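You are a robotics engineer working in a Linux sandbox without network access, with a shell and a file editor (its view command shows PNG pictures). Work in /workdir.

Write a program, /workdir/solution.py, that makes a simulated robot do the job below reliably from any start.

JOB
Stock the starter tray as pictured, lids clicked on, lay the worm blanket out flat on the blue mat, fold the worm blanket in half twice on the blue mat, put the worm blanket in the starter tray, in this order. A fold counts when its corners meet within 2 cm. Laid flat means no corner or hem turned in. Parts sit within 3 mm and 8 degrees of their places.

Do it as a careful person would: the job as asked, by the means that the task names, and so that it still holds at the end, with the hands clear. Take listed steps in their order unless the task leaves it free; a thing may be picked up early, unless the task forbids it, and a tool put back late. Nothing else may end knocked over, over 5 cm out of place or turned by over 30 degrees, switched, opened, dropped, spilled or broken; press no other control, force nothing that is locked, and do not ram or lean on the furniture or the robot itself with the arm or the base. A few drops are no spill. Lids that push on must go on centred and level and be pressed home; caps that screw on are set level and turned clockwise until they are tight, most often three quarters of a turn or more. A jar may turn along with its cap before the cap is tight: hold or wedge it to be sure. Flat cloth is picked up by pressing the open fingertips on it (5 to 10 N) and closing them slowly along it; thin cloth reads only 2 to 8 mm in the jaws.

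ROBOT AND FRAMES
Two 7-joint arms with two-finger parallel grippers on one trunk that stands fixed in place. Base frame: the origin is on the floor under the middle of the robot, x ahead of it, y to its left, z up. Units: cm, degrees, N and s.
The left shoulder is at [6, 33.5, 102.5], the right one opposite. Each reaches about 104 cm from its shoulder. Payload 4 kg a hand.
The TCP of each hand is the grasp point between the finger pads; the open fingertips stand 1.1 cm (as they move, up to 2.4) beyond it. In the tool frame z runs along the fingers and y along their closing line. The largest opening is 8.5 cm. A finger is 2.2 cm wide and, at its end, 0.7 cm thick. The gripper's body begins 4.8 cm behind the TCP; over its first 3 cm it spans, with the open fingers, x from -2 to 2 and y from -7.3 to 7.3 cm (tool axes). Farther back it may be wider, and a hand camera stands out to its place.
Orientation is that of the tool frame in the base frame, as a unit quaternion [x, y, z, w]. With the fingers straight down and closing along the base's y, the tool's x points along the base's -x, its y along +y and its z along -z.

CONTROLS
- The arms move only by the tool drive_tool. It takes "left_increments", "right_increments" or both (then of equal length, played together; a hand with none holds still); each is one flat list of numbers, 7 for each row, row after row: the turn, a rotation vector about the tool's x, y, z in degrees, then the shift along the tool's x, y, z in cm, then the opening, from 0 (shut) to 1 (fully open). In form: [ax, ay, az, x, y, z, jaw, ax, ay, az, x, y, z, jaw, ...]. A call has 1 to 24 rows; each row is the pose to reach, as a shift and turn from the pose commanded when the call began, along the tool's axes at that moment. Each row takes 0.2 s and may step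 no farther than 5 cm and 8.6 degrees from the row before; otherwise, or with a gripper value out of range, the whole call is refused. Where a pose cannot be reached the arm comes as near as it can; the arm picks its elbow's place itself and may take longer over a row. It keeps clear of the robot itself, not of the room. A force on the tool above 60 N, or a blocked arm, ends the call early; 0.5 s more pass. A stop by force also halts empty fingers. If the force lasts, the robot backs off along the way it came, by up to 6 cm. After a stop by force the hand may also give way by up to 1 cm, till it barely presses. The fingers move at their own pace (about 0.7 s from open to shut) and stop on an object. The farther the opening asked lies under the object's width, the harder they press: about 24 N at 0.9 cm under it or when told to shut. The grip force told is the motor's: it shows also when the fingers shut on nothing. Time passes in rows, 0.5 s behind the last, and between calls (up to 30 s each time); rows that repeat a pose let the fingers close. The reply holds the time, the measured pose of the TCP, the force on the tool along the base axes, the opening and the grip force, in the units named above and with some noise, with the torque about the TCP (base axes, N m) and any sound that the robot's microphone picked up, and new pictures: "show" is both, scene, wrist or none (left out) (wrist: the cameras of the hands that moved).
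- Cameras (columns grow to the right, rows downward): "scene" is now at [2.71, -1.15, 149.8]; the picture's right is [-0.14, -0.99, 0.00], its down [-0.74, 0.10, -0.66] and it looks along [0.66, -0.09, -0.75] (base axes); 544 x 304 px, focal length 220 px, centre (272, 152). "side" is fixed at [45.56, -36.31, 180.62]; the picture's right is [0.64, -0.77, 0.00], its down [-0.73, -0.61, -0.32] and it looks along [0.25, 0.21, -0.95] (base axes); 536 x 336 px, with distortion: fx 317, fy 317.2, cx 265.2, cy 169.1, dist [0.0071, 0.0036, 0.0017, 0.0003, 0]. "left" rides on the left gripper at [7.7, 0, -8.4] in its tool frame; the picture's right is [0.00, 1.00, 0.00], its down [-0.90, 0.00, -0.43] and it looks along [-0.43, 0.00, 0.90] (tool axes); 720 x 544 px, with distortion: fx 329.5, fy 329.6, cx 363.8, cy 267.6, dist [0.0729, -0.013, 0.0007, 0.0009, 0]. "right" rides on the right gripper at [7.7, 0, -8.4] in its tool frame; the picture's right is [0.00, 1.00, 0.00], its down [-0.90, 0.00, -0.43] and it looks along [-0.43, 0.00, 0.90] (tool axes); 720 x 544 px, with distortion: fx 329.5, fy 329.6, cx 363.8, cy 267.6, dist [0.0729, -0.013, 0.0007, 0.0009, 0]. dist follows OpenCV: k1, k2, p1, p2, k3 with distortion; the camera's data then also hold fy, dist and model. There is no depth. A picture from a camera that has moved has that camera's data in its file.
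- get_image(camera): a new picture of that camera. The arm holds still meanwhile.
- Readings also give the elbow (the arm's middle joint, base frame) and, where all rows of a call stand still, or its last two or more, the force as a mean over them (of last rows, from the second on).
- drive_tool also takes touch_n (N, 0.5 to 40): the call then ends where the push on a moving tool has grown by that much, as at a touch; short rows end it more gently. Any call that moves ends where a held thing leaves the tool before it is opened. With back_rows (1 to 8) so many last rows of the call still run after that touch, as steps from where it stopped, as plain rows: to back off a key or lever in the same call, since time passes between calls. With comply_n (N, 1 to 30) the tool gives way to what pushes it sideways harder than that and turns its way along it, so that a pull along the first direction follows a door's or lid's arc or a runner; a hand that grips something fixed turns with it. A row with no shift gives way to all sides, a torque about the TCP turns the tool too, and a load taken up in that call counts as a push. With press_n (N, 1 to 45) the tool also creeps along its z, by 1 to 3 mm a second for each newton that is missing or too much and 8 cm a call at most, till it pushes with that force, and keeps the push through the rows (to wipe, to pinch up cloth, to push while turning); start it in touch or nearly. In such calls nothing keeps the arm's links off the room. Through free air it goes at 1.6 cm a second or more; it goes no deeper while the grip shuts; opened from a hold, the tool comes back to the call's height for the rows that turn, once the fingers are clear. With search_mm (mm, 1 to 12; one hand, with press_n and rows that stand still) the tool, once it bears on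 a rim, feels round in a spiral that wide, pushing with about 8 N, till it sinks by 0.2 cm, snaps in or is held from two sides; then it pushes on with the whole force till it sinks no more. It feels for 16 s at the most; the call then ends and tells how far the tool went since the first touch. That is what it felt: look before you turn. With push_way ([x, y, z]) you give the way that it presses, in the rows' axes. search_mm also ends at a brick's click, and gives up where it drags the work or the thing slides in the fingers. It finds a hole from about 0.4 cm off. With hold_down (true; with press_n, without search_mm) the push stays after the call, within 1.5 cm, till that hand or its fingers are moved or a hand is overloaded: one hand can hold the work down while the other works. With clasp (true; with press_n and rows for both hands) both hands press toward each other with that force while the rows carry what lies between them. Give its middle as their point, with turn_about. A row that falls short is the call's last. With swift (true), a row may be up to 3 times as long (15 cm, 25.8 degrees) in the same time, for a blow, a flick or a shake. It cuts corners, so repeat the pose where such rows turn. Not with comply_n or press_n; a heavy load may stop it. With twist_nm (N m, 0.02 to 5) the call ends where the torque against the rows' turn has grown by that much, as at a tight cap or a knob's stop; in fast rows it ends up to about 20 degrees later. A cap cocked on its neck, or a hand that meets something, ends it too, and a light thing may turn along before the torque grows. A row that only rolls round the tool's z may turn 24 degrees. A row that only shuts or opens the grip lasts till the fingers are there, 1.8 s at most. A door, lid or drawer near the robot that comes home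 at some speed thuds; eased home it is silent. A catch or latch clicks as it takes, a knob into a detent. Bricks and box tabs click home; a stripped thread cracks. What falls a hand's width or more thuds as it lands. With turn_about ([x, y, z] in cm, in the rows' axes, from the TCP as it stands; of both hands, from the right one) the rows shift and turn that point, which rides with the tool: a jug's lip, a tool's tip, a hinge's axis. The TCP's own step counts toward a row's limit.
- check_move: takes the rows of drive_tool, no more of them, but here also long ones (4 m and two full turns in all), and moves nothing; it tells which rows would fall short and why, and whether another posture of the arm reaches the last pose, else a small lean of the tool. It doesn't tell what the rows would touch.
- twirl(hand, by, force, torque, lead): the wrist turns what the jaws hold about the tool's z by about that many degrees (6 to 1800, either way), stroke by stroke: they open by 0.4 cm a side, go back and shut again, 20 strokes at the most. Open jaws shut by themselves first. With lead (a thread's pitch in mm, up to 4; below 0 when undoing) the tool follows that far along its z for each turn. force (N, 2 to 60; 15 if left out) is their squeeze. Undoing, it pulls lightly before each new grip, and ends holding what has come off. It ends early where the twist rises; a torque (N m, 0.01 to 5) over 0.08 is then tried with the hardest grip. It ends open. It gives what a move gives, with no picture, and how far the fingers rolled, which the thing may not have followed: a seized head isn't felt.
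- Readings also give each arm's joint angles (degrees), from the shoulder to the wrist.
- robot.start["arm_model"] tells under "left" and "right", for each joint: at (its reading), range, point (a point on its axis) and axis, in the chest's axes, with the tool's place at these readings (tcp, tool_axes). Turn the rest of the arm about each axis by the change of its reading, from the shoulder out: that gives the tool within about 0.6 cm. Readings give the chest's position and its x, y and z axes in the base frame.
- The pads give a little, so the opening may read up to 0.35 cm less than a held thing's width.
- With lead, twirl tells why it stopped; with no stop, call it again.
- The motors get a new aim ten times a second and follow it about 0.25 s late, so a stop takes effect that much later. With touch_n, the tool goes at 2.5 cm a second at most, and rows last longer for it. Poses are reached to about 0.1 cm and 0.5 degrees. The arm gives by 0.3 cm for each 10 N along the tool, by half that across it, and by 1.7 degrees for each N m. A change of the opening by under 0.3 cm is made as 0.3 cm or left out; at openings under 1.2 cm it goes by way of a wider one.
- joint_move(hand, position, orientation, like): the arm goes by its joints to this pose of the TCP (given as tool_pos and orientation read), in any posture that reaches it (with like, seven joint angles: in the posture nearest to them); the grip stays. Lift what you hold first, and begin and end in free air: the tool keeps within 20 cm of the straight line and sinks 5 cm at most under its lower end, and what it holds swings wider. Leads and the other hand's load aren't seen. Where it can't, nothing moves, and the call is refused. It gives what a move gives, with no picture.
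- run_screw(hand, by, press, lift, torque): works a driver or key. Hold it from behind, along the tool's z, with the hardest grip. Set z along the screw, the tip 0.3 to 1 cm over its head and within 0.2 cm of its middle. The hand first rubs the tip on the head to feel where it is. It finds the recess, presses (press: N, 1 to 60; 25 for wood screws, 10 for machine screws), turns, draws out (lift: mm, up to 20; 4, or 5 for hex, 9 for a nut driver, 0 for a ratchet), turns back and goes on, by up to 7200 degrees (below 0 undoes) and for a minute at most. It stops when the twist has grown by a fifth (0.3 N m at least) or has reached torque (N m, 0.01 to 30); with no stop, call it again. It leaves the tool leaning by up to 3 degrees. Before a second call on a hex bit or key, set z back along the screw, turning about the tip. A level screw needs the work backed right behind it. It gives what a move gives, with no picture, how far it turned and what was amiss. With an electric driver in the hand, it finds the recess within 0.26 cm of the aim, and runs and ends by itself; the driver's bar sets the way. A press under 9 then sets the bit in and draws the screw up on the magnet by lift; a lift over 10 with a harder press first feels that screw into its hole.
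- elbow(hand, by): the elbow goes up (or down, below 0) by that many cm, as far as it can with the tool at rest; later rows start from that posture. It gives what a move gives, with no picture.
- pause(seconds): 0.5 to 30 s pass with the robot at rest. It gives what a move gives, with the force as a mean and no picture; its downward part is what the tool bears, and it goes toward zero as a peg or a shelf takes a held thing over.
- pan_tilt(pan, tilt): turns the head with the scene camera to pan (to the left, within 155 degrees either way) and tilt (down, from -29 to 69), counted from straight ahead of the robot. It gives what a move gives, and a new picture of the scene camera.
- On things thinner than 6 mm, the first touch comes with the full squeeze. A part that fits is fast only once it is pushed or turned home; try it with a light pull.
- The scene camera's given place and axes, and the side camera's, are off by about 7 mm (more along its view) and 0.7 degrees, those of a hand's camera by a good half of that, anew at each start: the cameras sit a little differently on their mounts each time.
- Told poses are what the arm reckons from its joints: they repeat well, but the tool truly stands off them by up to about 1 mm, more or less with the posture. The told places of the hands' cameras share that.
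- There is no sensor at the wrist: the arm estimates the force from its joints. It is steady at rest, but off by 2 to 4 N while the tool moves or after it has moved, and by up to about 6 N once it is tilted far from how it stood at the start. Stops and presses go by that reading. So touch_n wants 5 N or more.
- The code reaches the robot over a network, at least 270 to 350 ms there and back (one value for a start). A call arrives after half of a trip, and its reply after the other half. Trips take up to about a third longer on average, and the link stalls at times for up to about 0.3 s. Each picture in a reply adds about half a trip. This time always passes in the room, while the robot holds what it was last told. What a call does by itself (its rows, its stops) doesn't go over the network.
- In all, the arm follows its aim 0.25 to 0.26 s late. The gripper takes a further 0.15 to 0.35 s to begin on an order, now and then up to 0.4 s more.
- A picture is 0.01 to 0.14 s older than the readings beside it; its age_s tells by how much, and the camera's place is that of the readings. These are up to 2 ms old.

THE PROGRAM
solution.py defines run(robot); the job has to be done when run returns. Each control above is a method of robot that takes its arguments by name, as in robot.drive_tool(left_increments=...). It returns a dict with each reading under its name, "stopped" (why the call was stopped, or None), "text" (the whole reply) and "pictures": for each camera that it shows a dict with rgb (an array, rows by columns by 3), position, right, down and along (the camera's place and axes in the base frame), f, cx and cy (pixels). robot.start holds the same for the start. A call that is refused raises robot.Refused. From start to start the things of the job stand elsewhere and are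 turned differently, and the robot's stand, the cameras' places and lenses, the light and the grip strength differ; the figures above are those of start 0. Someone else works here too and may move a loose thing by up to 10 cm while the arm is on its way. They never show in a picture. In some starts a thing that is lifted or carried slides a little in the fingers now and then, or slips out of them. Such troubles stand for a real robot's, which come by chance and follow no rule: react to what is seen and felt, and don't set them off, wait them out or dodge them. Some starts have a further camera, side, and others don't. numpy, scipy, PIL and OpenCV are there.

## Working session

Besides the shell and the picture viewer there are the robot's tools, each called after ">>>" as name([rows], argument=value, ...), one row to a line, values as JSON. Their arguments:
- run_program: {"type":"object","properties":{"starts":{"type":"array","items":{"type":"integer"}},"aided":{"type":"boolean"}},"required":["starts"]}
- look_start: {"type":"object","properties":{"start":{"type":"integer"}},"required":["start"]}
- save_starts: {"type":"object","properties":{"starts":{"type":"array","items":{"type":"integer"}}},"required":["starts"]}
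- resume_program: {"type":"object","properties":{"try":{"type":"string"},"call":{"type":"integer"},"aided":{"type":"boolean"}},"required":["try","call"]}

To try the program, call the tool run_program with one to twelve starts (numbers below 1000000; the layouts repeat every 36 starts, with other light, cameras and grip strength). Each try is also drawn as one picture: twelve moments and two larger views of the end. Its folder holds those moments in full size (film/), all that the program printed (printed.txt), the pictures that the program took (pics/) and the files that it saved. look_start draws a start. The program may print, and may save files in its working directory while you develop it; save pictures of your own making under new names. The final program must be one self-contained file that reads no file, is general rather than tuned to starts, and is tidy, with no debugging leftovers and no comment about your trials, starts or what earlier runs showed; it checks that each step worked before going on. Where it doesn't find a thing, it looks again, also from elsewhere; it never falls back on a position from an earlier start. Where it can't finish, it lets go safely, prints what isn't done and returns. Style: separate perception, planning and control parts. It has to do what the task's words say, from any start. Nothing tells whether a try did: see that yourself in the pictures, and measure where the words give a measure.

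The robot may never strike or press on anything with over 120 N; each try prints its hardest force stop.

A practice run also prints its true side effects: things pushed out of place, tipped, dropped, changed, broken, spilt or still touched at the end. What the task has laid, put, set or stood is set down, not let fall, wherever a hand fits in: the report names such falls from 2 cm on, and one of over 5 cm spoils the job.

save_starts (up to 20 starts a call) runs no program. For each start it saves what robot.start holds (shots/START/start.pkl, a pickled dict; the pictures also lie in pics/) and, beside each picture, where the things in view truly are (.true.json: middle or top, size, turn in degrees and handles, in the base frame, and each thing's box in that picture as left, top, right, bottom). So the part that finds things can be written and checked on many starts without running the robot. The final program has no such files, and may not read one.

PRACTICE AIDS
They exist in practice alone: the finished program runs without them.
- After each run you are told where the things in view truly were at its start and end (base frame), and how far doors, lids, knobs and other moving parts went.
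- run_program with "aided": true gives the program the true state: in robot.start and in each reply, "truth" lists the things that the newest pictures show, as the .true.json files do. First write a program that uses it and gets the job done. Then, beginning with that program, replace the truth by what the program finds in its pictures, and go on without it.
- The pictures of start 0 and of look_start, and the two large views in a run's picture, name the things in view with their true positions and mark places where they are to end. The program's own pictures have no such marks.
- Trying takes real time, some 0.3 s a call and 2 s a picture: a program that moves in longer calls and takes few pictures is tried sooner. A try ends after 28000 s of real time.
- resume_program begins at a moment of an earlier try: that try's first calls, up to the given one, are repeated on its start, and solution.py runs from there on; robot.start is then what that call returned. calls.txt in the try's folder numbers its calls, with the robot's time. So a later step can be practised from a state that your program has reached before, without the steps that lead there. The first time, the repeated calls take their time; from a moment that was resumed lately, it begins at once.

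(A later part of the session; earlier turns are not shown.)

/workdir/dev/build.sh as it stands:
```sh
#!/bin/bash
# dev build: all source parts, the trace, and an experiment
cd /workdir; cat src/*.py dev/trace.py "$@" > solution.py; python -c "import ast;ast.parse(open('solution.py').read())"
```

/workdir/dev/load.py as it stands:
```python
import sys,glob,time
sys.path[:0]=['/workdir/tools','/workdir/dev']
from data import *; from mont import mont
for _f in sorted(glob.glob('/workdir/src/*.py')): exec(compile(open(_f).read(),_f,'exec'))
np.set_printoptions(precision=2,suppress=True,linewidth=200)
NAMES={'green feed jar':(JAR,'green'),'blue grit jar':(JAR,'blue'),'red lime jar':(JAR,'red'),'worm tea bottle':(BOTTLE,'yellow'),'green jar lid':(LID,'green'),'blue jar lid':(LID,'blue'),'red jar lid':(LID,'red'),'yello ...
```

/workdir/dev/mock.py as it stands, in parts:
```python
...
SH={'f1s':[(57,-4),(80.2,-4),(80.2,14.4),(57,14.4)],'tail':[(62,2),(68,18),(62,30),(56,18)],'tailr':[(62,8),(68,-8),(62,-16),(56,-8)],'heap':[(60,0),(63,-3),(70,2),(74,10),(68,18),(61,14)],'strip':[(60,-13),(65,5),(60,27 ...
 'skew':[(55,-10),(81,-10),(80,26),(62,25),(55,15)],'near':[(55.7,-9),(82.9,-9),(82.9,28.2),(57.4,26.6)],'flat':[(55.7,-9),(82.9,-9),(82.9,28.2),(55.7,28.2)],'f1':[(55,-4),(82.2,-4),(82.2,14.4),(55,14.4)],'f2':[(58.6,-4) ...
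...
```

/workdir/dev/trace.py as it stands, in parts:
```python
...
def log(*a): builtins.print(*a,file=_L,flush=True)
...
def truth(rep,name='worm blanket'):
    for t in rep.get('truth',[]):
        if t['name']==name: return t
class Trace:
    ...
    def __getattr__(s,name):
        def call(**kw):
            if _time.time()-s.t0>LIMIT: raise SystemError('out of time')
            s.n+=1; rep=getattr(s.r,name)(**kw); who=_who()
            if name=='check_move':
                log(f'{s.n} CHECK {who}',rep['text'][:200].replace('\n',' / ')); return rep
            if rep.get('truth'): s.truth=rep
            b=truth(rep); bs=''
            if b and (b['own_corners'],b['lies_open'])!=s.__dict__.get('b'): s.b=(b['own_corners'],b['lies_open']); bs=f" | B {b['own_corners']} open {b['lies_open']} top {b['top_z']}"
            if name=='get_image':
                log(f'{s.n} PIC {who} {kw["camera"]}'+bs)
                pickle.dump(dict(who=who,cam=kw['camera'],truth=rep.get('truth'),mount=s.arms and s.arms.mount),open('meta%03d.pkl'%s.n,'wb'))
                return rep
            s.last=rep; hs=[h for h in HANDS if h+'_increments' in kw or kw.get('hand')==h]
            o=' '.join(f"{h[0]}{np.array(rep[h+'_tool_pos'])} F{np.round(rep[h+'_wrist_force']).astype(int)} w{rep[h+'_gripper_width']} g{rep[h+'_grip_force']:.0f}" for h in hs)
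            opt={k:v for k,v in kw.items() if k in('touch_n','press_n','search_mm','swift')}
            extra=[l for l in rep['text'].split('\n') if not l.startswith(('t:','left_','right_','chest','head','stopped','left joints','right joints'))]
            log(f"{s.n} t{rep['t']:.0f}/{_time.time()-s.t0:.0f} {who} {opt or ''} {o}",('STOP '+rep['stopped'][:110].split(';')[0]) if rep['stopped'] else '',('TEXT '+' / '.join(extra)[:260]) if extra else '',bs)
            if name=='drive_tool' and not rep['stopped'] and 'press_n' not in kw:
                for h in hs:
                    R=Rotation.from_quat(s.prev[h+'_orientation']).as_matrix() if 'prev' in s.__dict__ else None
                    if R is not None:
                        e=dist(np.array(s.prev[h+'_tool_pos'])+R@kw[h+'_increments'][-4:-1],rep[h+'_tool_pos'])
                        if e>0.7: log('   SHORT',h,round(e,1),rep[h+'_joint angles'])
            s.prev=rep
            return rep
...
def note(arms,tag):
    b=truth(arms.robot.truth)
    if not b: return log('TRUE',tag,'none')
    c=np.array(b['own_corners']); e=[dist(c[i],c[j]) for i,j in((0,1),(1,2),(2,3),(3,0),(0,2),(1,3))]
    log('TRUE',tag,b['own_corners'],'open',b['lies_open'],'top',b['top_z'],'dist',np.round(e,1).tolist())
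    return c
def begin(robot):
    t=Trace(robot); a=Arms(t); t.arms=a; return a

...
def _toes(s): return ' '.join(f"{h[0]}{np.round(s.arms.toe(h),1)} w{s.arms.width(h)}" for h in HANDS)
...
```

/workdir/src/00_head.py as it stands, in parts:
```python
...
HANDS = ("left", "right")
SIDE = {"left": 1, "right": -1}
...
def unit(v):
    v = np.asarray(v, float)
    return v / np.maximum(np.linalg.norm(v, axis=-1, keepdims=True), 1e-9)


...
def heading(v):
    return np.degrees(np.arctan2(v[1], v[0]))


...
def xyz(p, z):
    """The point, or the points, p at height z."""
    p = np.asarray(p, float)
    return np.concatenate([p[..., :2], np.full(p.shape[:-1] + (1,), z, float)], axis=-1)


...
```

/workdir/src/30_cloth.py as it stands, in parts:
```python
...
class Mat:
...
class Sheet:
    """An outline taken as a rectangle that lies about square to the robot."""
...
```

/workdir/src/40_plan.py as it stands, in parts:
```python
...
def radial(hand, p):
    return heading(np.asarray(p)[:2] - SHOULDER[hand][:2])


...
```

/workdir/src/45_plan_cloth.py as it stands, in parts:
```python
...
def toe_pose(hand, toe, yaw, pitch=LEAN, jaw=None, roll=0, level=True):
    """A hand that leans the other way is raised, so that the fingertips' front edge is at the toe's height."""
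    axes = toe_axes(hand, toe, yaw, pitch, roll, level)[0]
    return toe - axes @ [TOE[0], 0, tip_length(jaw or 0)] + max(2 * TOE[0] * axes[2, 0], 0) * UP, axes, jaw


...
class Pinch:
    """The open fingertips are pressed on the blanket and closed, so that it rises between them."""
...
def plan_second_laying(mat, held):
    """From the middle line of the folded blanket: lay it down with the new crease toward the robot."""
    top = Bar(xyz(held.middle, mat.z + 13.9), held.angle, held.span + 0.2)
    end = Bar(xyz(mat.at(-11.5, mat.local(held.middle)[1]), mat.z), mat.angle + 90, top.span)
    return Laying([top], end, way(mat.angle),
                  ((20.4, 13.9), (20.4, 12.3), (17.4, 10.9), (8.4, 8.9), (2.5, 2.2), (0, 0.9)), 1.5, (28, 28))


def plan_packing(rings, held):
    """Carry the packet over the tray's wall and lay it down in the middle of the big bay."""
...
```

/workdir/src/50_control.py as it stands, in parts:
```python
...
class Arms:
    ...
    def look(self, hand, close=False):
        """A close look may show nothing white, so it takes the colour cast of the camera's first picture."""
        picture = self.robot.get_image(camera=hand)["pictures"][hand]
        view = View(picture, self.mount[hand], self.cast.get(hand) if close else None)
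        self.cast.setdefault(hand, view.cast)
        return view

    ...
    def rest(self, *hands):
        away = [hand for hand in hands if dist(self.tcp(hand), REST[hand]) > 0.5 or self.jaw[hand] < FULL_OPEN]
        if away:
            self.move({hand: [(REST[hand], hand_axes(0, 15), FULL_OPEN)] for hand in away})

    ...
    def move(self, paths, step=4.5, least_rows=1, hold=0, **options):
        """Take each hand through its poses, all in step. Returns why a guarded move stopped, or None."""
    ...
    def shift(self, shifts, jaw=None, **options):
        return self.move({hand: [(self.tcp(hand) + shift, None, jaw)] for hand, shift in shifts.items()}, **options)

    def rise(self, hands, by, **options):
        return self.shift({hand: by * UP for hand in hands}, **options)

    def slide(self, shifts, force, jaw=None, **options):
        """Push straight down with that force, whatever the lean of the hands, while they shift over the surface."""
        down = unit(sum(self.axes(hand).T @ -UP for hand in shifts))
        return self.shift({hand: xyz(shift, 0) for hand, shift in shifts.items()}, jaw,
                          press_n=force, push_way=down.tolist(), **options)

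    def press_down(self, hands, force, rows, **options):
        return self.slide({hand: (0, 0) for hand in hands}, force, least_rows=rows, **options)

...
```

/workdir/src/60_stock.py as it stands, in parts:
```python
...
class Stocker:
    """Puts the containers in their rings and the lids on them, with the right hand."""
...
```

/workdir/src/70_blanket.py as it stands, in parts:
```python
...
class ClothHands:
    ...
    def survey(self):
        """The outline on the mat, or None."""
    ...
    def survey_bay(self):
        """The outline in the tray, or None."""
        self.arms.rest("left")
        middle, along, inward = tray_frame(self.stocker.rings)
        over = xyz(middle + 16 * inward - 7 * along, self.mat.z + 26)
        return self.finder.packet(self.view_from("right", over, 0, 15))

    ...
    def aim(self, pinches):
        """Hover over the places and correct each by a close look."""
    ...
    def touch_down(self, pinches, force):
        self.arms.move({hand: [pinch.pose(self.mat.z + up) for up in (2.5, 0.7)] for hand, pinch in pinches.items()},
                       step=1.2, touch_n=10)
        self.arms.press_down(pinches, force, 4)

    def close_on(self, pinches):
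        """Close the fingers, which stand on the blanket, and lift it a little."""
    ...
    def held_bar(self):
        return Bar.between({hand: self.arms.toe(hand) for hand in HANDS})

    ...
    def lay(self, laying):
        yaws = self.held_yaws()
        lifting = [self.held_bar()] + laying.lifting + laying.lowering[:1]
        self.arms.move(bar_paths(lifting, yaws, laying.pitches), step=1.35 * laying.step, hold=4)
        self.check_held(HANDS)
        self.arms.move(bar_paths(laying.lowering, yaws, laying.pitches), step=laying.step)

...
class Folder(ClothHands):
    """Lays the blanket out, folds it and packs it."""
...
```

```bash
cd /workdir; cat exp/f5.py; cat dev/mock.py | head -80
```

```text
def rolled(hand,toe,yaw,pitch,jaw,roll):
    p,axes,_=tp(hand,toe,yaw,pitch,jaw); axes=turn(xyz(way(yaw),0),-SIDE[hand]*roll)@axes
    return toe-axes@[TOE[0],0,tip_length(jaw)],axes,jaw
class Z(Y):
    def first(s,offset=0):
        C=s.see('start'); P={k:c.place for k,c in C.items()}
        far,near=(P[1,1]+P[1,-1])/2+[0,offset],(P[-1,1]+P[-1,-1])/2+[0,offset]; d=unit(far-near); y=heading(d)
        s.arms.go('left',(72,14,102),hand_axes(0,28),4)
        s.nip({'left':far-2.0*d,'right':near+1.3*d},{'left':(y,28,4.0),'right':(y,22,4.0)})
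        s.drape(np.array([67.8,-2.5]),np.array([0,1.0]),16.3,s.mat.z,angle=0)
        return s.see('fold1')
    def sides(s,edges,bite=2.0,op=3.8,roll=3,force=6):
        arms,z=s.arms,s.mat.z; along=unit(edges['left']-edges['right']); fw=-square(along); y=heading(fw)
        def pose(h,up): return rolled(h,xyz(edges[h]-1.05*fw+SIDE[h]*(op/2-bite)*along,z+up),y,0,op,roll)
        P={h:[pose(h,14),pose(h,4)] for h in HANDS}; log('CAN',arms.can_move(P)); arms.move(P)
        for h in HANDS:
            v=arms.look(h,True); ts=np.arange(-2.5,2.5,0.02)
            pl=edges[h]+SIDE[h]*ts[:,None,None]*along+np.arange(0,2.5,.1)[None,:,None]*fw
            e=np.median(ts[np.argmin(blanket_chart(v,s.mat,pl,z+0.3),axis=0)]); log('NOTE edge',h,e); edges[h]=edges[h]+SIDE[h]*e*along
        arms.move({h:[pose(h,0.7)] for h in HANDS},step=1.2); arms.press_down(HANDS,force,4)
        down=unit(sum(arms.axes(h).T@-UP for h in HANDS))
        arms.move({h:[(arms.tcp(h)-xyz(SIDE[h]*(op/2-0.35)*along,0),None,0)] for h in HANDS},least_rows=8,hold=1,press_n=force,push_way=down.tolist())
        arms.rise(HANDS,0.9,hold=3); note(arms,'pinched'); log('toes',edges,{h:(arms.toe(h),round(arms.yaw(h)),arms.width(h)) for h in HANDS}); s.pics()
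    def lay(s,end,back,drop,z,height=1.2,run=4,clear=2.5):
        arms=s.arms; held,_=s.held_bar(); A={h:(arms.axes(h)) for h in HANDS}
        bar=lambda d,up:Bar(xyz(end+d*back,z+up),held.angle,held.span+0.2)
        def paths(bars): return {h:[(b.toe(h)-A[h]@TOE,A[h],None) for b in bars] for h in HANDS}
        top=replace(held,middle=xyz(held.middle,s.mat.z+drop+clear),span=held.span+0.2)
        lifting=[top,bar(drop+run,drop+clear)]; laying=[bar(drop+run,drop+0.9),bar(drop+run-5,drop-1.8),bar(2.5,2.4),bar(0,height)]
        log('CAN',arms.can_move(paths(lifting+laying)))
        arms.move(paths(lifting[:1]),step=2.0,hold=3); note(arms,'lifted'); s.pics()
        arms.move(paths(lifting[1:]),step=2.0,hold=4); note(arms,'hanging')
        arms.move(paths(laying),step=1.5); note(arms,'laid'); s.pics()
        arms.move({h:[(arms.tcp(h)+xyz(SIDE[h]*1.4*way(held.angle),0),None,3.6)] for h in HANDS},least_rows=5,hold=1); note(arms,'opened')
        arms.rise(HANDS,10,step=2.5); note(arms,'released'); s.pics()
    def pack(s,C):
        a,st=s.arms,s.stocker
        s.grab({'left':C[-1,1],'right':C[-1,-1]},{'left':(0.9,0.9,-45,0,7.4),'right':(0.5,0.5,45,0,6.2)},force=6,shift=0.5)
        middle,along,inward=tray_frame(st.rings)
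        s.drape(middle+17.0*inward-6.5*along,along,12.0,st.table+TRAY_FLOOR,angle=90,height=1.0,run=1.5,clear=4.5,via=[Bar(np.array([70,-6,91.]),90,s.held_bar()[0].span)])
        a.rise(HANDS,4); a.rest('left'); st.view_from((70,-27,100),0,15,8.5); note(a,'END')
def main(robot):
    a,st,f=restore(robot); f.__class__=Z; a.rise(HANDS,10); a.rest('right'); a.look('right')
    C=f.first(0.4); P={k:c.place for k,c in C.items()}
    f.sides({'left':(P[1,1]+P[-1,1])/2,'right':(P[1,-1]+P[-1,-1])/2})
    f.lay(np.array([70.5,f.held_bar()[0].middle[1]]),np.array([-1.0,0]),11.8,f.mat.z)
    f.pack(f.see('fold2'))
# kinematic stand-in that draws a scripted blanket; only to catch slips in the code
import sys,os,pickle,numpy as np,cv2
from scipy.spatial.transform import Rotation as Rot
os.makedirs('/tmp/mock',exist_ok=True); os.chdir('/tmp/mock')
G={}; exec(compile(open('/workdir/solution.py').read(),'solution.py','exec'),G)
SH={'f1s':[(57,-4),(80.2,-4),(80.2,14.4),(57,14.4)],'tail':[(62,2),(68,18),(62,30),(56,18)],'tailr':[(62,8),(68,-8),(62,-16),(56,-8)],'heap':[(60,0),(63,-3),(70,2),(74,10),(68,18),(61,14)],'strip':[(60,-13),(65,5),(60,27),(54,8)],'tri':[(56,-15),(75,0),(68,6),(74,14),(56,26)],
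 'skew':[(55,-10),(81,-10),(80,26),(62,25),(55,15)],'near':[(55.7,-9),(82.9,-9),(82.9,28.2),(57.4,26.6)],'flat':[(55.7,-9),(82.9,-9),(82.9,28.2),(55.7,28.2)],'f1':[(55,-4),(82.2,-4),(82.2,14.4),(55,14.4)],'f2':[(58.6,-4),(72,-4),(72,14.4),(58.6,14.4)],'bay':[(71.5,-35.5),(84.8,-35.5),(84.8,-17),(71.5,-17)]}
class R:
    class Refused(Exception): pass
    def __init__(s,seq):
        s.p={'left':np.array([52.85,12.69,100.75]),'right':np.array([44.,-31,104])}; s.R={h:Rot.from_quat([0,1,0,0]).as_matrix() for h in s.p}; s.j={h:8.5 for h in s.p}; s.t=0; s.seq=list(seq); s.cur=seq[0]; s.start=s.rep(); s.worst=0
    def rep(s):
        d=dict(t=s.t,stopped=None,text='t: 0')
        for h in s.p: d.update({h+'_tool_pos':np.round(s.p[h],2).tolist(),h+'_orientation':Rot.from_matrix(s.R[h]).as_quat().tolist(),h+'_wrist_force':[0,0,0],h+'_gripper_width':round(max(s.j[h],0.3),2),h+'_grip_force':0,h+'_joint angles':[0]*7})
        return d
    def joint_move(s,hand,position,orientation,like=None): s.p[hand]=np.array(position,float); s.R[hand]=Rot.from_quat(orientation).as_matrix(); return s.rep()
    def check_move(s,**k): return dict(text='every row is in reach')
    def pause(s,seconds): return s.rep()
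    def drive_tool(s,**k):
        for h in s.p:
            if h+'_increments' in k:
                a=np.array(k[h+'_increments']).reshape(-1,7); assert 1<=len(a)<=24; b=np.vstack([np.zeros(7),a])
                assert np.linalg.norm(np.diff(b[:,3:6],axis=0),axis=1).max()<=5.0
                r=Rot.from_rotvec(b[:,:3],degrees=True); assert np.degrees((r[:-1].inv()*r[1:]).magnitude()).max()<=8.6
                for row in a:
                    w=np.linalg.norm(s.p[h]+s.R[h]@row[3:6]-31*(s.R[h]@Rot.from_rotvec(row[:3],degrees=True).as_matrix())[:,2]-G['SHOULDER'][h])
                    if w>71.5: G['log']('   FAR',h,round(w,1),s.p[h]+s.R[h]@row[3:6])
                s.p[h]=s.p[h]+s.R[h]@a[-1,3:6]; s.R[h]=s.R[h]@r[-1].as_matrix(); s.j[h]=a[-1,6]*8.5
        s.t+=len(a)*0.2+1; return s.rep()
    def get_image(s,camera):
        if camera=='scene': return s.rep()
        h=camera; R=s.R[h]; d=dict(position=s.p[h]+R@[7.7,0,-8.4],right=R@[0,1,0],down=R@[-.9028,0,-.43],along=R@[-.43,0,.9028],f=329.5,cx=363.8,cy=267.6)
        f=sys._getframe()
        while f and f.f_code.co_name not in('survey','survey_bay','show_tail'): f=f.f_back
        if f and s.seq: s.cur=s.seq.pop(0)
        if s.cur=='f1' and s.j['left']<1: s.cur='f1s'
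        u,v=np.meshgrid(np.arange(720),np.arange(544)); ray=d['along']+((u-363.8)/329.5)[...,None]*d['right']+((v-267.6)/329.5)[...,None]*d['down']
        P=d['position']+ray*((74.2-d['position'][2])/np.minimum(ray[...,2],-.01))[...,None]
        T=np.full((1200,1400,3),200,np.uint8); g=lambda q:np.round((np.array(q,float)[:,::-1]-[-60,10])*10).astype(np.int32)
        cv2.fillPoly(T,[g([(53.5,-12),(89.5,-12),(89.5,31),(53.5,31)])],(50,90,160)); cv2.fillPoly(T,[g(SH[s.cur])],(170,125,80))
        d['rgb']=cv2.remap(T,((P[...,1]+60)*10).astype(np.float32),((P[...,0]-10)*10).astype(np.float32),1); r=s.rep(); r['pictures']={h:d}; return r
def stock(s): s.rings={c:np.array([x,-42.8,74.35]) for c,x in zip(G['KIT'],(85.7,80.6,75.5,70.4))}; s.filled={c:2 for c in s.rings}
G['Stocker'].stock=stock; G['Stocker'].follow_tray=lambda s:None
G['run'](R(sys.argv[1].split(',')))
```

```bash
cd /workdir
cat > exp/g0.py <<'E'
array=np.array
def restore(robot):
    a=begin(robot); st=Stocker(a); f=Folder(a,st)
    f.mat=Mat(array([71.45,9.49]),array([17.94,21.43]),0.135,74.09)
    a.mount={'left':array([0.11,-0.54,-0.41,0.06,-0.02,-0.65]),'right':array([0.22,-0.22,0.5,-0.45,0.14,0.37])}
    st.rings={'green':array([85.87,-42.78,74.24]),'blue':array([80.77,-42.73,74.24]),'red':array([75.7,-42.71,74.24]),'yellow':array([70.48,-42.72,74.24])}; st.table=73.89
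    st.filled={c:2 for c in st.rings}; a.rest('right'); a.look('right')
    return a,st,f
def TC(a): return np.array(truth(a.robot.truth)['own_corners'])
def drag(f,strokes,force=4,look=True):
    a=f.arms; z=f.mat.z
    pose=lambda h,up:toe_pose(h,xyz(strokes[h][0],z+up),radial(h,strokes[h][0]),15,jaw=0)
    log('@ DRAG',force,{h:(np.round(p,1).tolist(),np.round(d,1).tolist()) for h,(p,d) in strokes.items()})
    a.move({h:[pose(h,up) for up in (12,4)] for h in strokes})
    if look: [a.look(h,True) for h in strokes]
    a.move({h:[pose(h,1.3)] for h in strokes},step=1.2)
    a.press_down(strokes,force+1,4); note(a,'pressed')
    a.slide({h:d for h,(p,d) in strokes.items()},force,step=0.4,hold=1); note(a,'dragged'); log('@ toes',_toes(f))
    a.rise(strokes,11,step=2.5); note(a,'freed')
def side_pinches(left,right,bite=2.0,op=3.8):
    across=unit(left-right)
    return {h:Pinch(h,'edge',p,-SIDE[h]*across,bite-op/2,heading(across)-90,0,op,shift=op/2-0.3,roll=3,aside=-1.1*SIDE[h]) for h,p in zip(HANDS,(left,right))}
def pics(a): [a.look(h,True) for h in HANDS]
def side_fold(f,offset=0,pitch=35,bite=2.0):
    a=f.arms; sh=Sheet(f.survey()); o=np.array([offset,0])
    P=side_pinches(sh.left+o,sh.right+o,bite); f.aim(P); f.touch_down(P,7); f.close_on(P); pics(a)
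    L=replace(plan_second_laying(f.mat,f.held_bar()),pitches=(pitch,pitch)); f.lay(L); pics(a)
    a.shift({h:xyz((0,SIDE[h]*1.0),0.3) for h in HANDS},jaw=3.0,least_rows=5,hold=1); note(a,'opened'); a.rise(HANDS,11,step=2.5); note(a,'released'); pics(a)
def side_pack(f,bite=2.2):
    a=f.arms; sh=Sheet(f.survey()); fw=unit(sh.far-sh.near)
    P=side_pinches(sh.near_left.place+1.6*fw,sh.near_right.place+1.6*fw,bite,4.2); f.aim(P); f.touch_down(P,7); f.close_on(P); pics(a)
    L=plan_packing(f.stocker.rings,f.held_bar()); L=replace(L,pitches=(35,35),end=replace(L.end,middle=L.end.middle+[0.5,0.8,0])); f.lay(L); pics(a)
    a.shift({h:xyz((0,0),0.3) for h in HANDS},jaw=2.2,least_rows=5,hold=1); note(a,'opened'); a.rise(HANDS,13,step=2.5); note(a,'released'); f.survey_bay()
E
cat > exp/g1.py <<'E'
def main(robot):
    a,st,f=restore(robot); f.survey(); A=np.array
    def tops():
        c=TC(a)[:,:2]; return c[0],c[3]
    def corners(df,dn,force=4):
        F,N=tops(); drag(f,{'left':(F+[-1.3,-1.3],A(df)),'right':(N+[1.3,-1.3],A(dn))},force)
    drag(f,{'left':(A([79.5,0.5]),A([0,-1.8])),'right':(A([57.5,0.5]),A([0,-1.8]))},look=False); f.survey()
    corners((0,1.8),(0,1.8)); f.survey()
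    corners((1.5,-0.6),(1.5,1.4)); f.survey()
    c=TC(a)[:,:2]; corners(c[1]-c[0],c[2]-c[3]); f.survey()
    side_fold(f); side_pack(f)
E
dev/build.sh exp/g0.py exp/g1.py && cat > /tmp/mk.py <<'E'
import re
s=open('/workdir/dev/mock.py').read()
if 'own_corners' not in s:
    s=s.replace("        return d\n    def joint_move","        c=SH[s.cur]; d['truth']=[dict(name='worm blanket',own_corners=[[*c[i%len(c)],74.3] for i in (2,2,3,3)],lies_open=1,top_z=75)]\n        return d\n    def joint_move")
    open('/workdir/dev/mock.py','w').write(s)
E
python /tmp/mk.py; python dev/mock.py f1,f1,f1,f1,f1,f1,f2,bay; grep -E 'FAR|Trace|Error|trouble' /tmp/mock/log.txt | head; tail -3 /tmp/mock/log.txt | cut -c1-200
```

```text
   FAR left 71.6 [79.65 -1.37 86.83]
   FAR left 72.1 [79.65 -1.37 89.03]
   FAR left 71.7 [82.78 12.4  82.4 ]
   FAR left 72.1 [82.78 12.4  84.6 ]
   FAR left 72.5 [82.78 12.4  86.8 ]
   FAR left 72.9 [82.78 12.4  89.  ]
83 PIC survey_bay:1423<side_pack<main right | B [[84.8, -17, 74.3], [84.8, -17, 74.3], [71.5, -17, 74.3], [71.5, -17, 74.3]] open 1 top 75
TRUE survey_bay [[84.8, -17, 74.3], [84.8, -17, 74.3], [71.5, -17, 74.3], [71.5, -17, 74.3]] open 1 top 75 dist [0.0, 13.3, 0.0, 13.3, 13.3, 13.3]
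@ SEEN t139 cover 0.23 sides [12.7, 17.7, 12.7, 17.8] skew 0.1 bulge [0.1, 0.0, 0.0, 0.1] flaw [0.4, 0.2, 0.3, 0.3] mis [19.5, 14.5, 0.7] at [78.0, -26.6] -0
```

>>> resume_program(try="025_start23", call=269, aided=true)

```text
start 23: the program ran to its end; ended at 650 s after 51 calls; force stops 0; side effects: blanket is still touched; picture: runs/026_start23/film.png
truly, at the start (base frame, cm): green feed jar middle [59.6, -14.8, 76.7], turned -45.0 degrees; blue grit jar middle [60.6, -26.7, 76.7], turned 88.0 degrees; red lime jar middle [52.9, -43.9, 76.7], turned 123.0 degrees; worm tea bottle middle [59.5, -44.0, 78.2], turned 104.0 degrees; green jar lid middle [54.7, -27.5, 74.7], turned 165.0 degrees; blue jar lid middle [59.9, -37.2, 74.7], turned 62.0 degrees; red jar lid middle [58.1, -21.2, 74.7], turned -87.0 degrees; yellow bottle cap middle [52.2, -19.1, 74.8], turned 87.0 degrees; worm blanket middle [70.7, 3.4, 76.4], its own corners [[69.8, 5.5, 74.3], [65.8, -9.2, 74.3], [66.5, 2.5, 80.0], [75.0, 13.3, 74.3]], 22% lying open; blue mat top [71.5, 9.5, 74.2], turned -90.0 degrees; starter tray top [78.0, -26.3, 74.4], turned -90.0 degrees; red bug viewer middle [57.5, 36.0, 76.0], turned -90.0 degrees; starter tray middle [78.0, -29.5, 75.5], turned -90.0 degrees; yellow bug viewer middle [57.5, 44.5, 76.0], turned -90.0 degrees; green t-shirt middle [76.2, 41.9, 76.6], its own corners (two of the hem, then the upper outer ends) [[78.0, 41.1, 74.1], [74.6, 47.0, 74.1], [72.4, 50.6, 74.5], [82.8, 34.6, 74.1]], the middle of its top edge [76.2, 53.4, 74.1], 23% lying open
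truly, at the end (base frame, cm): green feed jar middle [85.7, -42.8, 77.1], turned -62.0 degrees; blue grit jar middle [80.7, -42.8, 77.1], turned 90.0 degrees; red lime jar middle [75.6, -42.8, 77.1], turned 132.0 degrees; worm tea bottle middle [70.4, -42.9, 78.6], turned 114.0 degrees; green jar lid middle [85.7, -42.8, 79.7], turned 165.0 degrees; blue jar lid middle [80.7, -42.8, 79.7], turned 70.0 degrees; red jar lid middle [75.6, -42.8, 79.7], turned -103.0 degrees; yellow bottle cap middle [70.4, -42.9, 82.7], turned 72.0 degrees; worm blanket middle [68.2, 5.8, 74.5], its own corners [[81.2, 15.0, 74.4], [82.3, 14.5, 74.3], [54.8, 14.6, 74.3], [54.9, 14.9, 74.3]], 50% lying open; blue mat top [71.5, 9.5, 74.2], turned -90.0 degrees; starter tray top [78.0, -26.3, 74.4], turned -90.0 degrees; red bug viewer middle [57.5, 36.0, 76.0], turned -90.0 degrees; green t-shirt middle [76.2, 41.9, 76.6], its own corners (two of the hem, then the upper outer ends) [[78.0, 41.1, 74.1], [74.6, 47.0, 74.1], [72.4, 50.6, 74.5], [82.8, 34.6, 74.1]], the middle of its top edge [76.2, 53.4, 74.1], 23% lying open; starter tray middle [78.0, -29.5, 75.5], turned -90.0 degrees; yellow bug viewer middle [57.5, 44.5, 76.0], turned -90.0 degrees; starter kit leaflet middle [101.4, -27.4, 87.3], turned -90.0 degrees
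CRASH <run_path>.Trouble: the fingers did not catch the blanket
```

```bash
cd /workdir; grep -E '^(@ (DRAG|SEEN|toes|edge|held|aim)|TRUE|trouble)' runs/026_start23/log.txt | cut -c1-175; grep -E 'close_on|touch_down' runs/026_start23/log.txt | cut -c1-250 | head -5; cat runs/026_start23/printed.txt | head -3; python tools/show.py 026 23 'drag|aim' 0:8 4 0.6
```

```text
TRUE survey [[82.2, 14.9, 74.3], [82.3, 14.5, 74.3], [54.8, 14.6, 74.3], [54.5, 14.7, 74.4]] open 0.51 top 75.4 dist [0.4, 27.5, 0.3, 27.7, 27.4, 27.8]
@ SEEN t561 cover 0.50 sides [27.1, 18.5, 27.7, 18.5] skew 0.5 bulge [0.2, 0.3, 0.3, 0.3] flaw [0.9, 1.9, 0.7, 1.0] mis [18.7, 0.5, 14.4] at [68.2, 5.5] 0
@ DRAG 4 {'left': ([79.5, 0.5], [0.0, -1.8]), 'right': ([57.5, 0.5], [0.0, -1.8])}
TRUE pressed [[82.2, 14.9, 74.3], [82.3, 14.5, 74.3], [54.8, 14.6, 74.3], [54.5, 14.7, 74.4]] open 0.51 top 75.4 dist [0.4, 27.5, 0.3, 27.7, 27.4, 27.8]
TRUE dragged [[81.5, 14.8, 74.4], [82.3, 14.5, 74.3], [54.8, 14.6, 74.3], [53.9, 13.0, 74.3]] open 0.51 top 76.0 dist [0.9, 27.5, 1.8, 27.7, 26.7, 28.4]
@ toes l[79.5 -1.3 74.6] w0.0 r[57.4 -1.2 74.3] w0.0
TRUE freed [[81.3, 14.7, 74.5], [82.3, 14.5, 74.3], [54.8, 14.6, 74.3], [53.7, 12.7, 74.3]] open 0.51 top 76.2 dist [1.0, 27.5, 2.2, 27.7, 26.5, 28.7]
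TRUE survey [[81.3, 14.7, 74.5], [82.3, 14.5, 74.3], [54.8, 14.6, 74.3], [53.7, 12.7, 74.3]] open 0.51 top 76.2 dist [1.0, 27.5, 2.2, 27.7, 26.5, 28.7]
@ SEEN t577 cover 0.51 sides [27.1, 18.3, 27.5, 18.2] skew 0.4 bulge [0.2, 0.4, 1.1, 0.2] flaw [1.4, 4.1, 2.2, 1.2] mis [19.0, 1.1, 14.2] at [68.0, 5.3] 0
@ DRAG 4 {'left': ([80.0, 13.4], [0.0, 1.8]), 'right': ([55.0, 11.4], [0.0, 1.8])}
TRUE pressed [[81.3, 14.7, 74.5], [82.3, 14.5, 74.3], [54.8, 14.6, 74.3], [53.6, 12.8, 74.3]] open 0.51 top 76.2 dist [1.0, 27.5, 2.2, 27.8, 26.5, 28.8]
TRUE dragged [[81.5, 14.9, 74.5], [82.3, 14.5, 74.3], [54.7, 14.6, 74.3], [53.8, 14.4, 74.3]] open 0.51 top 75.4 dist [0.9, 27.6, 0.9, 27.7, 26.8, 28.5]
@ toes l[80.1 15.3 74.4] w0.0 r[55.1 13.1 74.4] w0.0
TRUE freed [[81.5, 14.9, 74.4], [82.3, 14.5, 74.3], [54.8, 14.6, 74.3], [53.9, 14.2, 74.3]] open 0.51 top 75.4 dist [0.9, 27.5, 1.0, 27.6, 26.7, 28.4]
TRUE survey [[81.5, 14.9, 74.4], [82.3, 14.5, 74.3], [54.8, 14.6, 74.3], [53.9, 14.2, 74.3]] open 0.51 top 75.4 dist [0.9, 27.5, 1.0, 27.6, 26.7, 28.4]
@ SEEN t596 cover 0.51 sides [28.1, 17.9, 27.5, 18.0] skew 0.2 bulge [0.3, 0.7, 0.3, 0.2] flaw [1.5, 3.0, 1.5, 1.1] mis [19.3, 0.9, 14.8] at [68.1, 5.4] 0
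@ DRAG 4 {'left': ([80.2, 13.6], [1.5, -0.6]), 'right': ([55.2, 12.9], [1.5, 1.4])}
TRUE pressed [[81.5, 14.9, 74.4], [82.3, 14.5, 74.3], [54.8, 14.6, 74.3], [53.9, 14.3, 74.3]] open 0.51 top 75.4 dist [0.9, 27.5, 0.9, 27.6, 26.7, 28.4]
TRUE dragged [[81.8, 14.8, 74.4], [82.3, 14.5, 74.3], [54.8, 14.6, 74.3], [55.3, 15.6, 74.3]] open 0.5 top 76.1 dist [0.6, 27.5, 1.1, 26.5, 27.0, 27.0]
@ toes l[81.7 13.  74.4] w0.0 r[56.7 14.3 74.4] w0.0
TRUE freed [[81.7, 14.8, 74.4], [82.3, 14.5, 74.3], [54.8, 14.6, 74.3], [55.3, 15.3, 74.3]] open 0.51 top 76.1 dist [0.7, 27.5, 0.9, 26.4, 26.9, 27.0]
TRUE survey [[81.7, 14.8, 74.4], [82.3, 14.5, 74.3], [54.8, 14.6, 74.3], [55.3, 15.3, 74.3]] open 0.51 top 76.1 dist [0.7, 27.5, 0.9, 26.4, 26.9, 27.0]
@ SEEN t614 cover 0.50 sides [26.5, 18.4, 28.0, 18.1] skew 0.4 bulge [0.2, 0.4, 0.6, 0.4] flaw [1.8, 3.7, 0.8, 0.8] mis [19.1, 0.8, 14.7] at [68.3, 5.5] -2
@ DRAG 4 {'left': ([80.4, 13.5], [0.6, -0.3]), 'right': ([56.6, 14.0], [-0.5, -0.7])}
TRUE pressed [[81.7, 14.8, 74.4], [82.3, 14.5, 74.3], [54.8, 14.6, 74.3], [55.3, 15.5, 74.3]] open 0.51 top 76.1 dist [0.7, 27.5, 1.0, 26.4, 26.9, 27.0]
TRUE dragged [[81.8, 14.7, 74.4], [82.3, 14.5, 74.3], [54.8, 14.6, 74.3], [54.9, 15.0, 74.4]] open 0.5 top 75.8 dist [0.5, 27.5, 0.4, 26.9, 27.0, 27.4]
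@ toes l[80.9 13.2 74.5] w0.0 r[56.1 13.5 74.4] w0.0
TRUE freed [[81.8, 14.8, 74.4], [82.3, 14.5, 74.3], [54.8, 14.6, 74.3], [54.7, 14.7, 74.4]] open 0.5 top 75.7 dist [0.6, 27.5, 0.2, 27.1, 27.0, 27.6]
TRUE survey [[81.8, 14.8, 74.4], [82.3, 14.5, 74.3], [54.8, 14.6, 74.3], [54.7, 14.7, 74.4]] open 0.5 top 75.7 dist [0.6, 27.5, 0.2, 27.1, 27.0, 27.6]
@ SEEN t635 cover 0.50 sides [27.1, 18.2, 27.9, 18.0] skew 0.3 bulge [0.2, 0.5, 0.2, 0.3] flaw [1.6, 1.4, 1.0, 0.9] mis [19.2, 0.7, 14.6] at [68.2, 5.4] -0
TRUE survey [[81.8, 14.8, 74.4], [82.3, 14.5, 74.3], [54.8, 14.6, 74.3], [54.7, 14.7, 74.4]] open 0.5 top 75.7 dist [0.6, 27.5, 0.2, 27.1, 27.0, 27.6]
@ SEEN t636 cover 0.50 sides [27.0, 18.2, 27.8, 18.2] skew 0.5 bulge [0.2, 0.4, 0.3, 0.3] flaw [1.5, 1.9, 1.1, 1.1] mis [19.0, 0.6, 14.5] at [68.2, 5.4] 0
@ aim l edge [68.5 14.5] in -92 d0.10000000000000009 yaw -2 op3.8 | r edge [68.  -3.7] in 88 d0.10000000000000009 yaw -2 op3.8
@ edge [68.5  14.52] -> [68.5  14.84]
@ edge [68.01 -3.69] -> [68.02 -3.63]
48 t644/205 touch_down:1447<side_fold<main {'touch_n': 10} l[68.55 14.88 77.03] F[0 1 2] w3.8 g0 r[67.9  -3.67 76.92] F[ 3 -1 -2] w3.76 g0   
49 t646/212 touch_down:1449<side_fold<main {'press_n': 7} l[68.54 14.85 76.58] F[-2  2  5] w3.8 g0 r[67.96 -3.67 76.53] F[-2 -2  6] w3.8 g0   
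50 t648/230 close_on:1454<side_fold<main {'press_n': 6} l[68.59 13.47 76.79] F[0 4 7] w0.16 g35 r[68.2  -2.37 76.74] F[ 2 -6  8] w0.12 g2    | B [[81.4, 15.0, 74.4], [82.3, 14.5, 74.3], [54.8, 14.6, 74.3], [54.9, 14.9, 74.3]] open 0.5 top 75.6
51 t650/237 close_on:1455<side_fold<main  l[68.47 13.19 77.34] F[0 2 0] w0.16 g35 r[67.98 -2.01 77.08] F[ 1  0 -2] w0.08 g0    | B [[81.2, 15.0, 74.4], [82.3, 14.5, 74.3], [54.8, 14.6, 74.3], [54.9, 14.9, 74.3]] open 0.5 top 76.1
    P=side_pinches(sh.left+o,sh.right+o,bite); f.aim(P); f.touch_down(P,7); f.close_on(P); pics(a)
CRASH <run_path>.Trouble: the fingers did not catch the blanket
```

View /workdir/v/a.png

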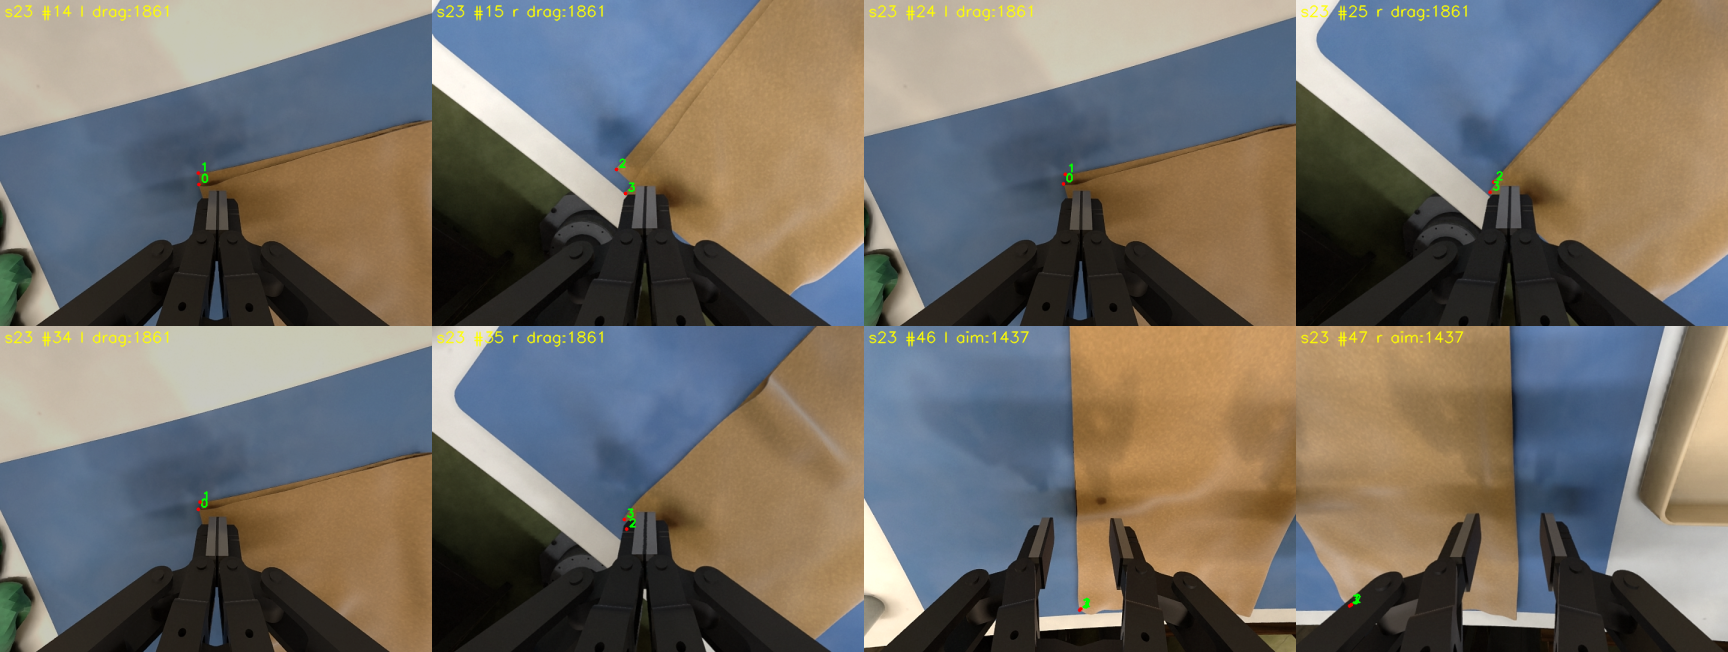

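```bash
cd /workdir; grep -E '^[0-9]+ t.* drag:' runs/026_start23/log.txt | sed 's/ | B.*//; s/drag:[0-9]*<corners<main//; s/ g[0-9]*//g' | cut -c1-150 | head -16; echo; grep -hE '^[0-9]+ t.*(touch_down|close_on)[^ ]*fold_across' runs/025_start1[2568]/log.txt | sed 's/ | B.*//; s/<take<fold_across//; s/ g[0-9]*//g' | cut -c1-150 | head -24
```

```text
5 t565/16 drag:1860<main<run  l[79.61  0.48 80.58] F[2 0 0] w0.0 r[57.76  0.64 80.62] F[ 0 -2  0] w0.0   
6 t567/19 drag:1862<main<run  l[79.65  0.45 78.06] F[0 1 1] w0.0 r[57.84  0.68 78.09] F[ 1  0 -2] w0.0   
7 t569/23 drag:1863<main<run {'press_n': 5} l[79.67  0.48 77.57] F[0 1 2] w0.0 r[57.75  0.72 76.96] F[2 1 0] w0.0   
8 t571/31 drag:1864<main<run {'press_n': 4} l[79.68 -1.35 77.19] F[0 2 2] w0.0 r[57.81 -0.96 76.92] F[1 2 2] w0.0   
9 t573/37 drag:1865<main<run  l[79.66 -1.46 88.17] F[1 1 0] w0.0 r[57.7  -1.14 87.58] F[ 3 -2 -3] w0.0   
13 t582/50   l[80.33 13.19 80.65] F[1 1 0] w0.0 r[55.37 11.71 80.71] F[ 0  1 -2] w0.0   
16 t584/57   l[80.45 13.39 78.  ] F[0 1 2] w0.0 r[55.31 11.68 78.02] F[ 3 -1  0] w0.0   
17 t586/64  {'press_n': 5} l[80.45 13.36 77.52] F[1 2 1] w0.0 r[55.33 11.65 77.05] F[ 3 -1  0] w0.0   
18 t588/76  {'press_n': 4} l[80.5  15.15 77.05] F[0 0 1] w0.0 r[55.44 13.36 76.98] F[ 3 -4  4] w0.0   
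19 t590/83   l[80.44 15.18 88.01] F[2 1 1] w0.0 r[55.38 13.47 87.62] F[ 1  0 -2] w0.0   
23 t600/99   l[80.52 13.52 80.57] F[1 1 0] w0.0 r[55.46 13.23 80.82] F[ 2 -1 -1] w0.0   
26 t603/105   l[80.64 13.53 78.01] F[0 2 1] w0.0 r[55.59 13.21 78.03] F[ 2  1 -1] w0.0   
27 t604/111  {'press_n': 5} l[80.6  13.51 77.5 ] F[1 0 2] w0.0 r[55.6  13.19 77.05] F[ 3  0 -1] w0.0   
28 t607/124  {'press_n': 4} l[82.1  12.87 77.05] F[0 1 2] w0.0 r[57.05 14.55 76.97] F[ 0 -4  4] w0.0   
29 t609/130   l[82.08 12.94 88.02] F[1 1 2] w0.0 r[57.02 14.57 87.56] F[ 3  0 -1] w0.0   
33 t620/149   l[80.63 13.4  80.52] F[2 0 1] w0.0 r[57.   14.23 80.86] F[ 2 -1  0] w0.0   

244 t512/1319 touch_down:1447 {'touch_n': 10} l[81.14  9.04 77.38] F[-2  0  1] w4.03 r[57.59 11.39 77.31] F[-1  1  2] w4.03   
245 t514/1325 touch_down:1449 {'press_n': 6} l[81.16  9.05 76.84] F[0 0 2] w4.03 r[57.59 11.41 76.88] F[0 0 3] w4.03   
477 t1112/3891 touch_down:1447 {'touch_n': 10} l[81.24  9.09 77.29] F[-2  0 -2] w4.03 r[57.46  8.65 77.4 ] F[1 0 1] w3.97   
478 t1113/3895 touch_down:1449 {'press_n': 6} l[81.3   9.08 76.83] F[-3 -2  5] w4.03 r[57.46  8.67 76.91] F[2 1 2] w3.97   
292 t627/1554 touch_down:1447 {'touch_n': 10} l[80.97 10.92 77.44] F[2 0 0] w3.97 r[57.48 10.32 77.34] F[ 1  1 -1] w3.97   
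293 t629/1559 touch_down:1449 {'press_n': 6} l[80.99 10.9  76.82] F[-2  0  3] w4.0 r[57.5  10.42 76.81] F[-1  0  7] w4.0   
521 t1250/3761 touch_down:1447 {'touch_n': 10} l[82.43 10.09 77.37] F[-1 -2 -2] w4.0 r[58.61  9.58 77.27] F[0 0 3] w4.05   
522 t1251/3765 touch_down:1449 {'press_n': 6} l[82.56 10.08 76.76] F[-4  1  6] w4.05 r[58.64  9.61 76.89] F[-1 -2  2] w4.05   
349 t768/2231 touch_down:1447 {'touch_n': 10} l[80.38 10.75 77.57] F[2 1 1] w4.04 r[57.04  9.86 77.51] F[-2 -1  0] w4.0   
350 t770/2241 touch_down:1449 {'press_n': 6} l[80.45 10.71 76.86] F[0 1 3] w4.04 r[57.04  9.9  76.79] F[ 0 -1  6] w4.0   
495 t1148/3610 touch_down:1447 {'touch_n': 10} l[81.35  9.39 77.43] F[2 0 0] w3.96 r[57.47 10.   77.52] F[0 0 0] w4.04   
496 t1150/3615 touch_down:1449 {'press_n': 6} l[81.42  9.44 76.85] F[-1  2  6] w4.0 r[57.51 10.05 76.77] F[-2 -1  6] w4.08   
351 t749/1936 touch_down:1447 {'touch_n': 10} l[81.06 12.35 77.46] F[-1  0  1] w4.03 r[57.12 11.63 77.43] F[2 1 2] w4.01   
352 t750/1943 touch_down:1449 {'press_n': 6} l[81.11 12.34 76.79] F[-1  1  4] w4.03 r[57.11 11.55 76.99] F[0 2 2] w4.01   
478 t1045/3002 touch_down:1447 {'touch_n': 10} l[82.32  9.56 77.44] F[0 0 0] w4.08 r[58.1   9.64 77.38] F[ 2 -2  2] w4.03   
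479 t1047/3005 touch_down:1449 {'press_n': 6} l[82.37  9.53 76.84] F[-2  1  3] w4.08 r[57.98  9.71 76.92] F[ 2 -2  3] w4.03   
```

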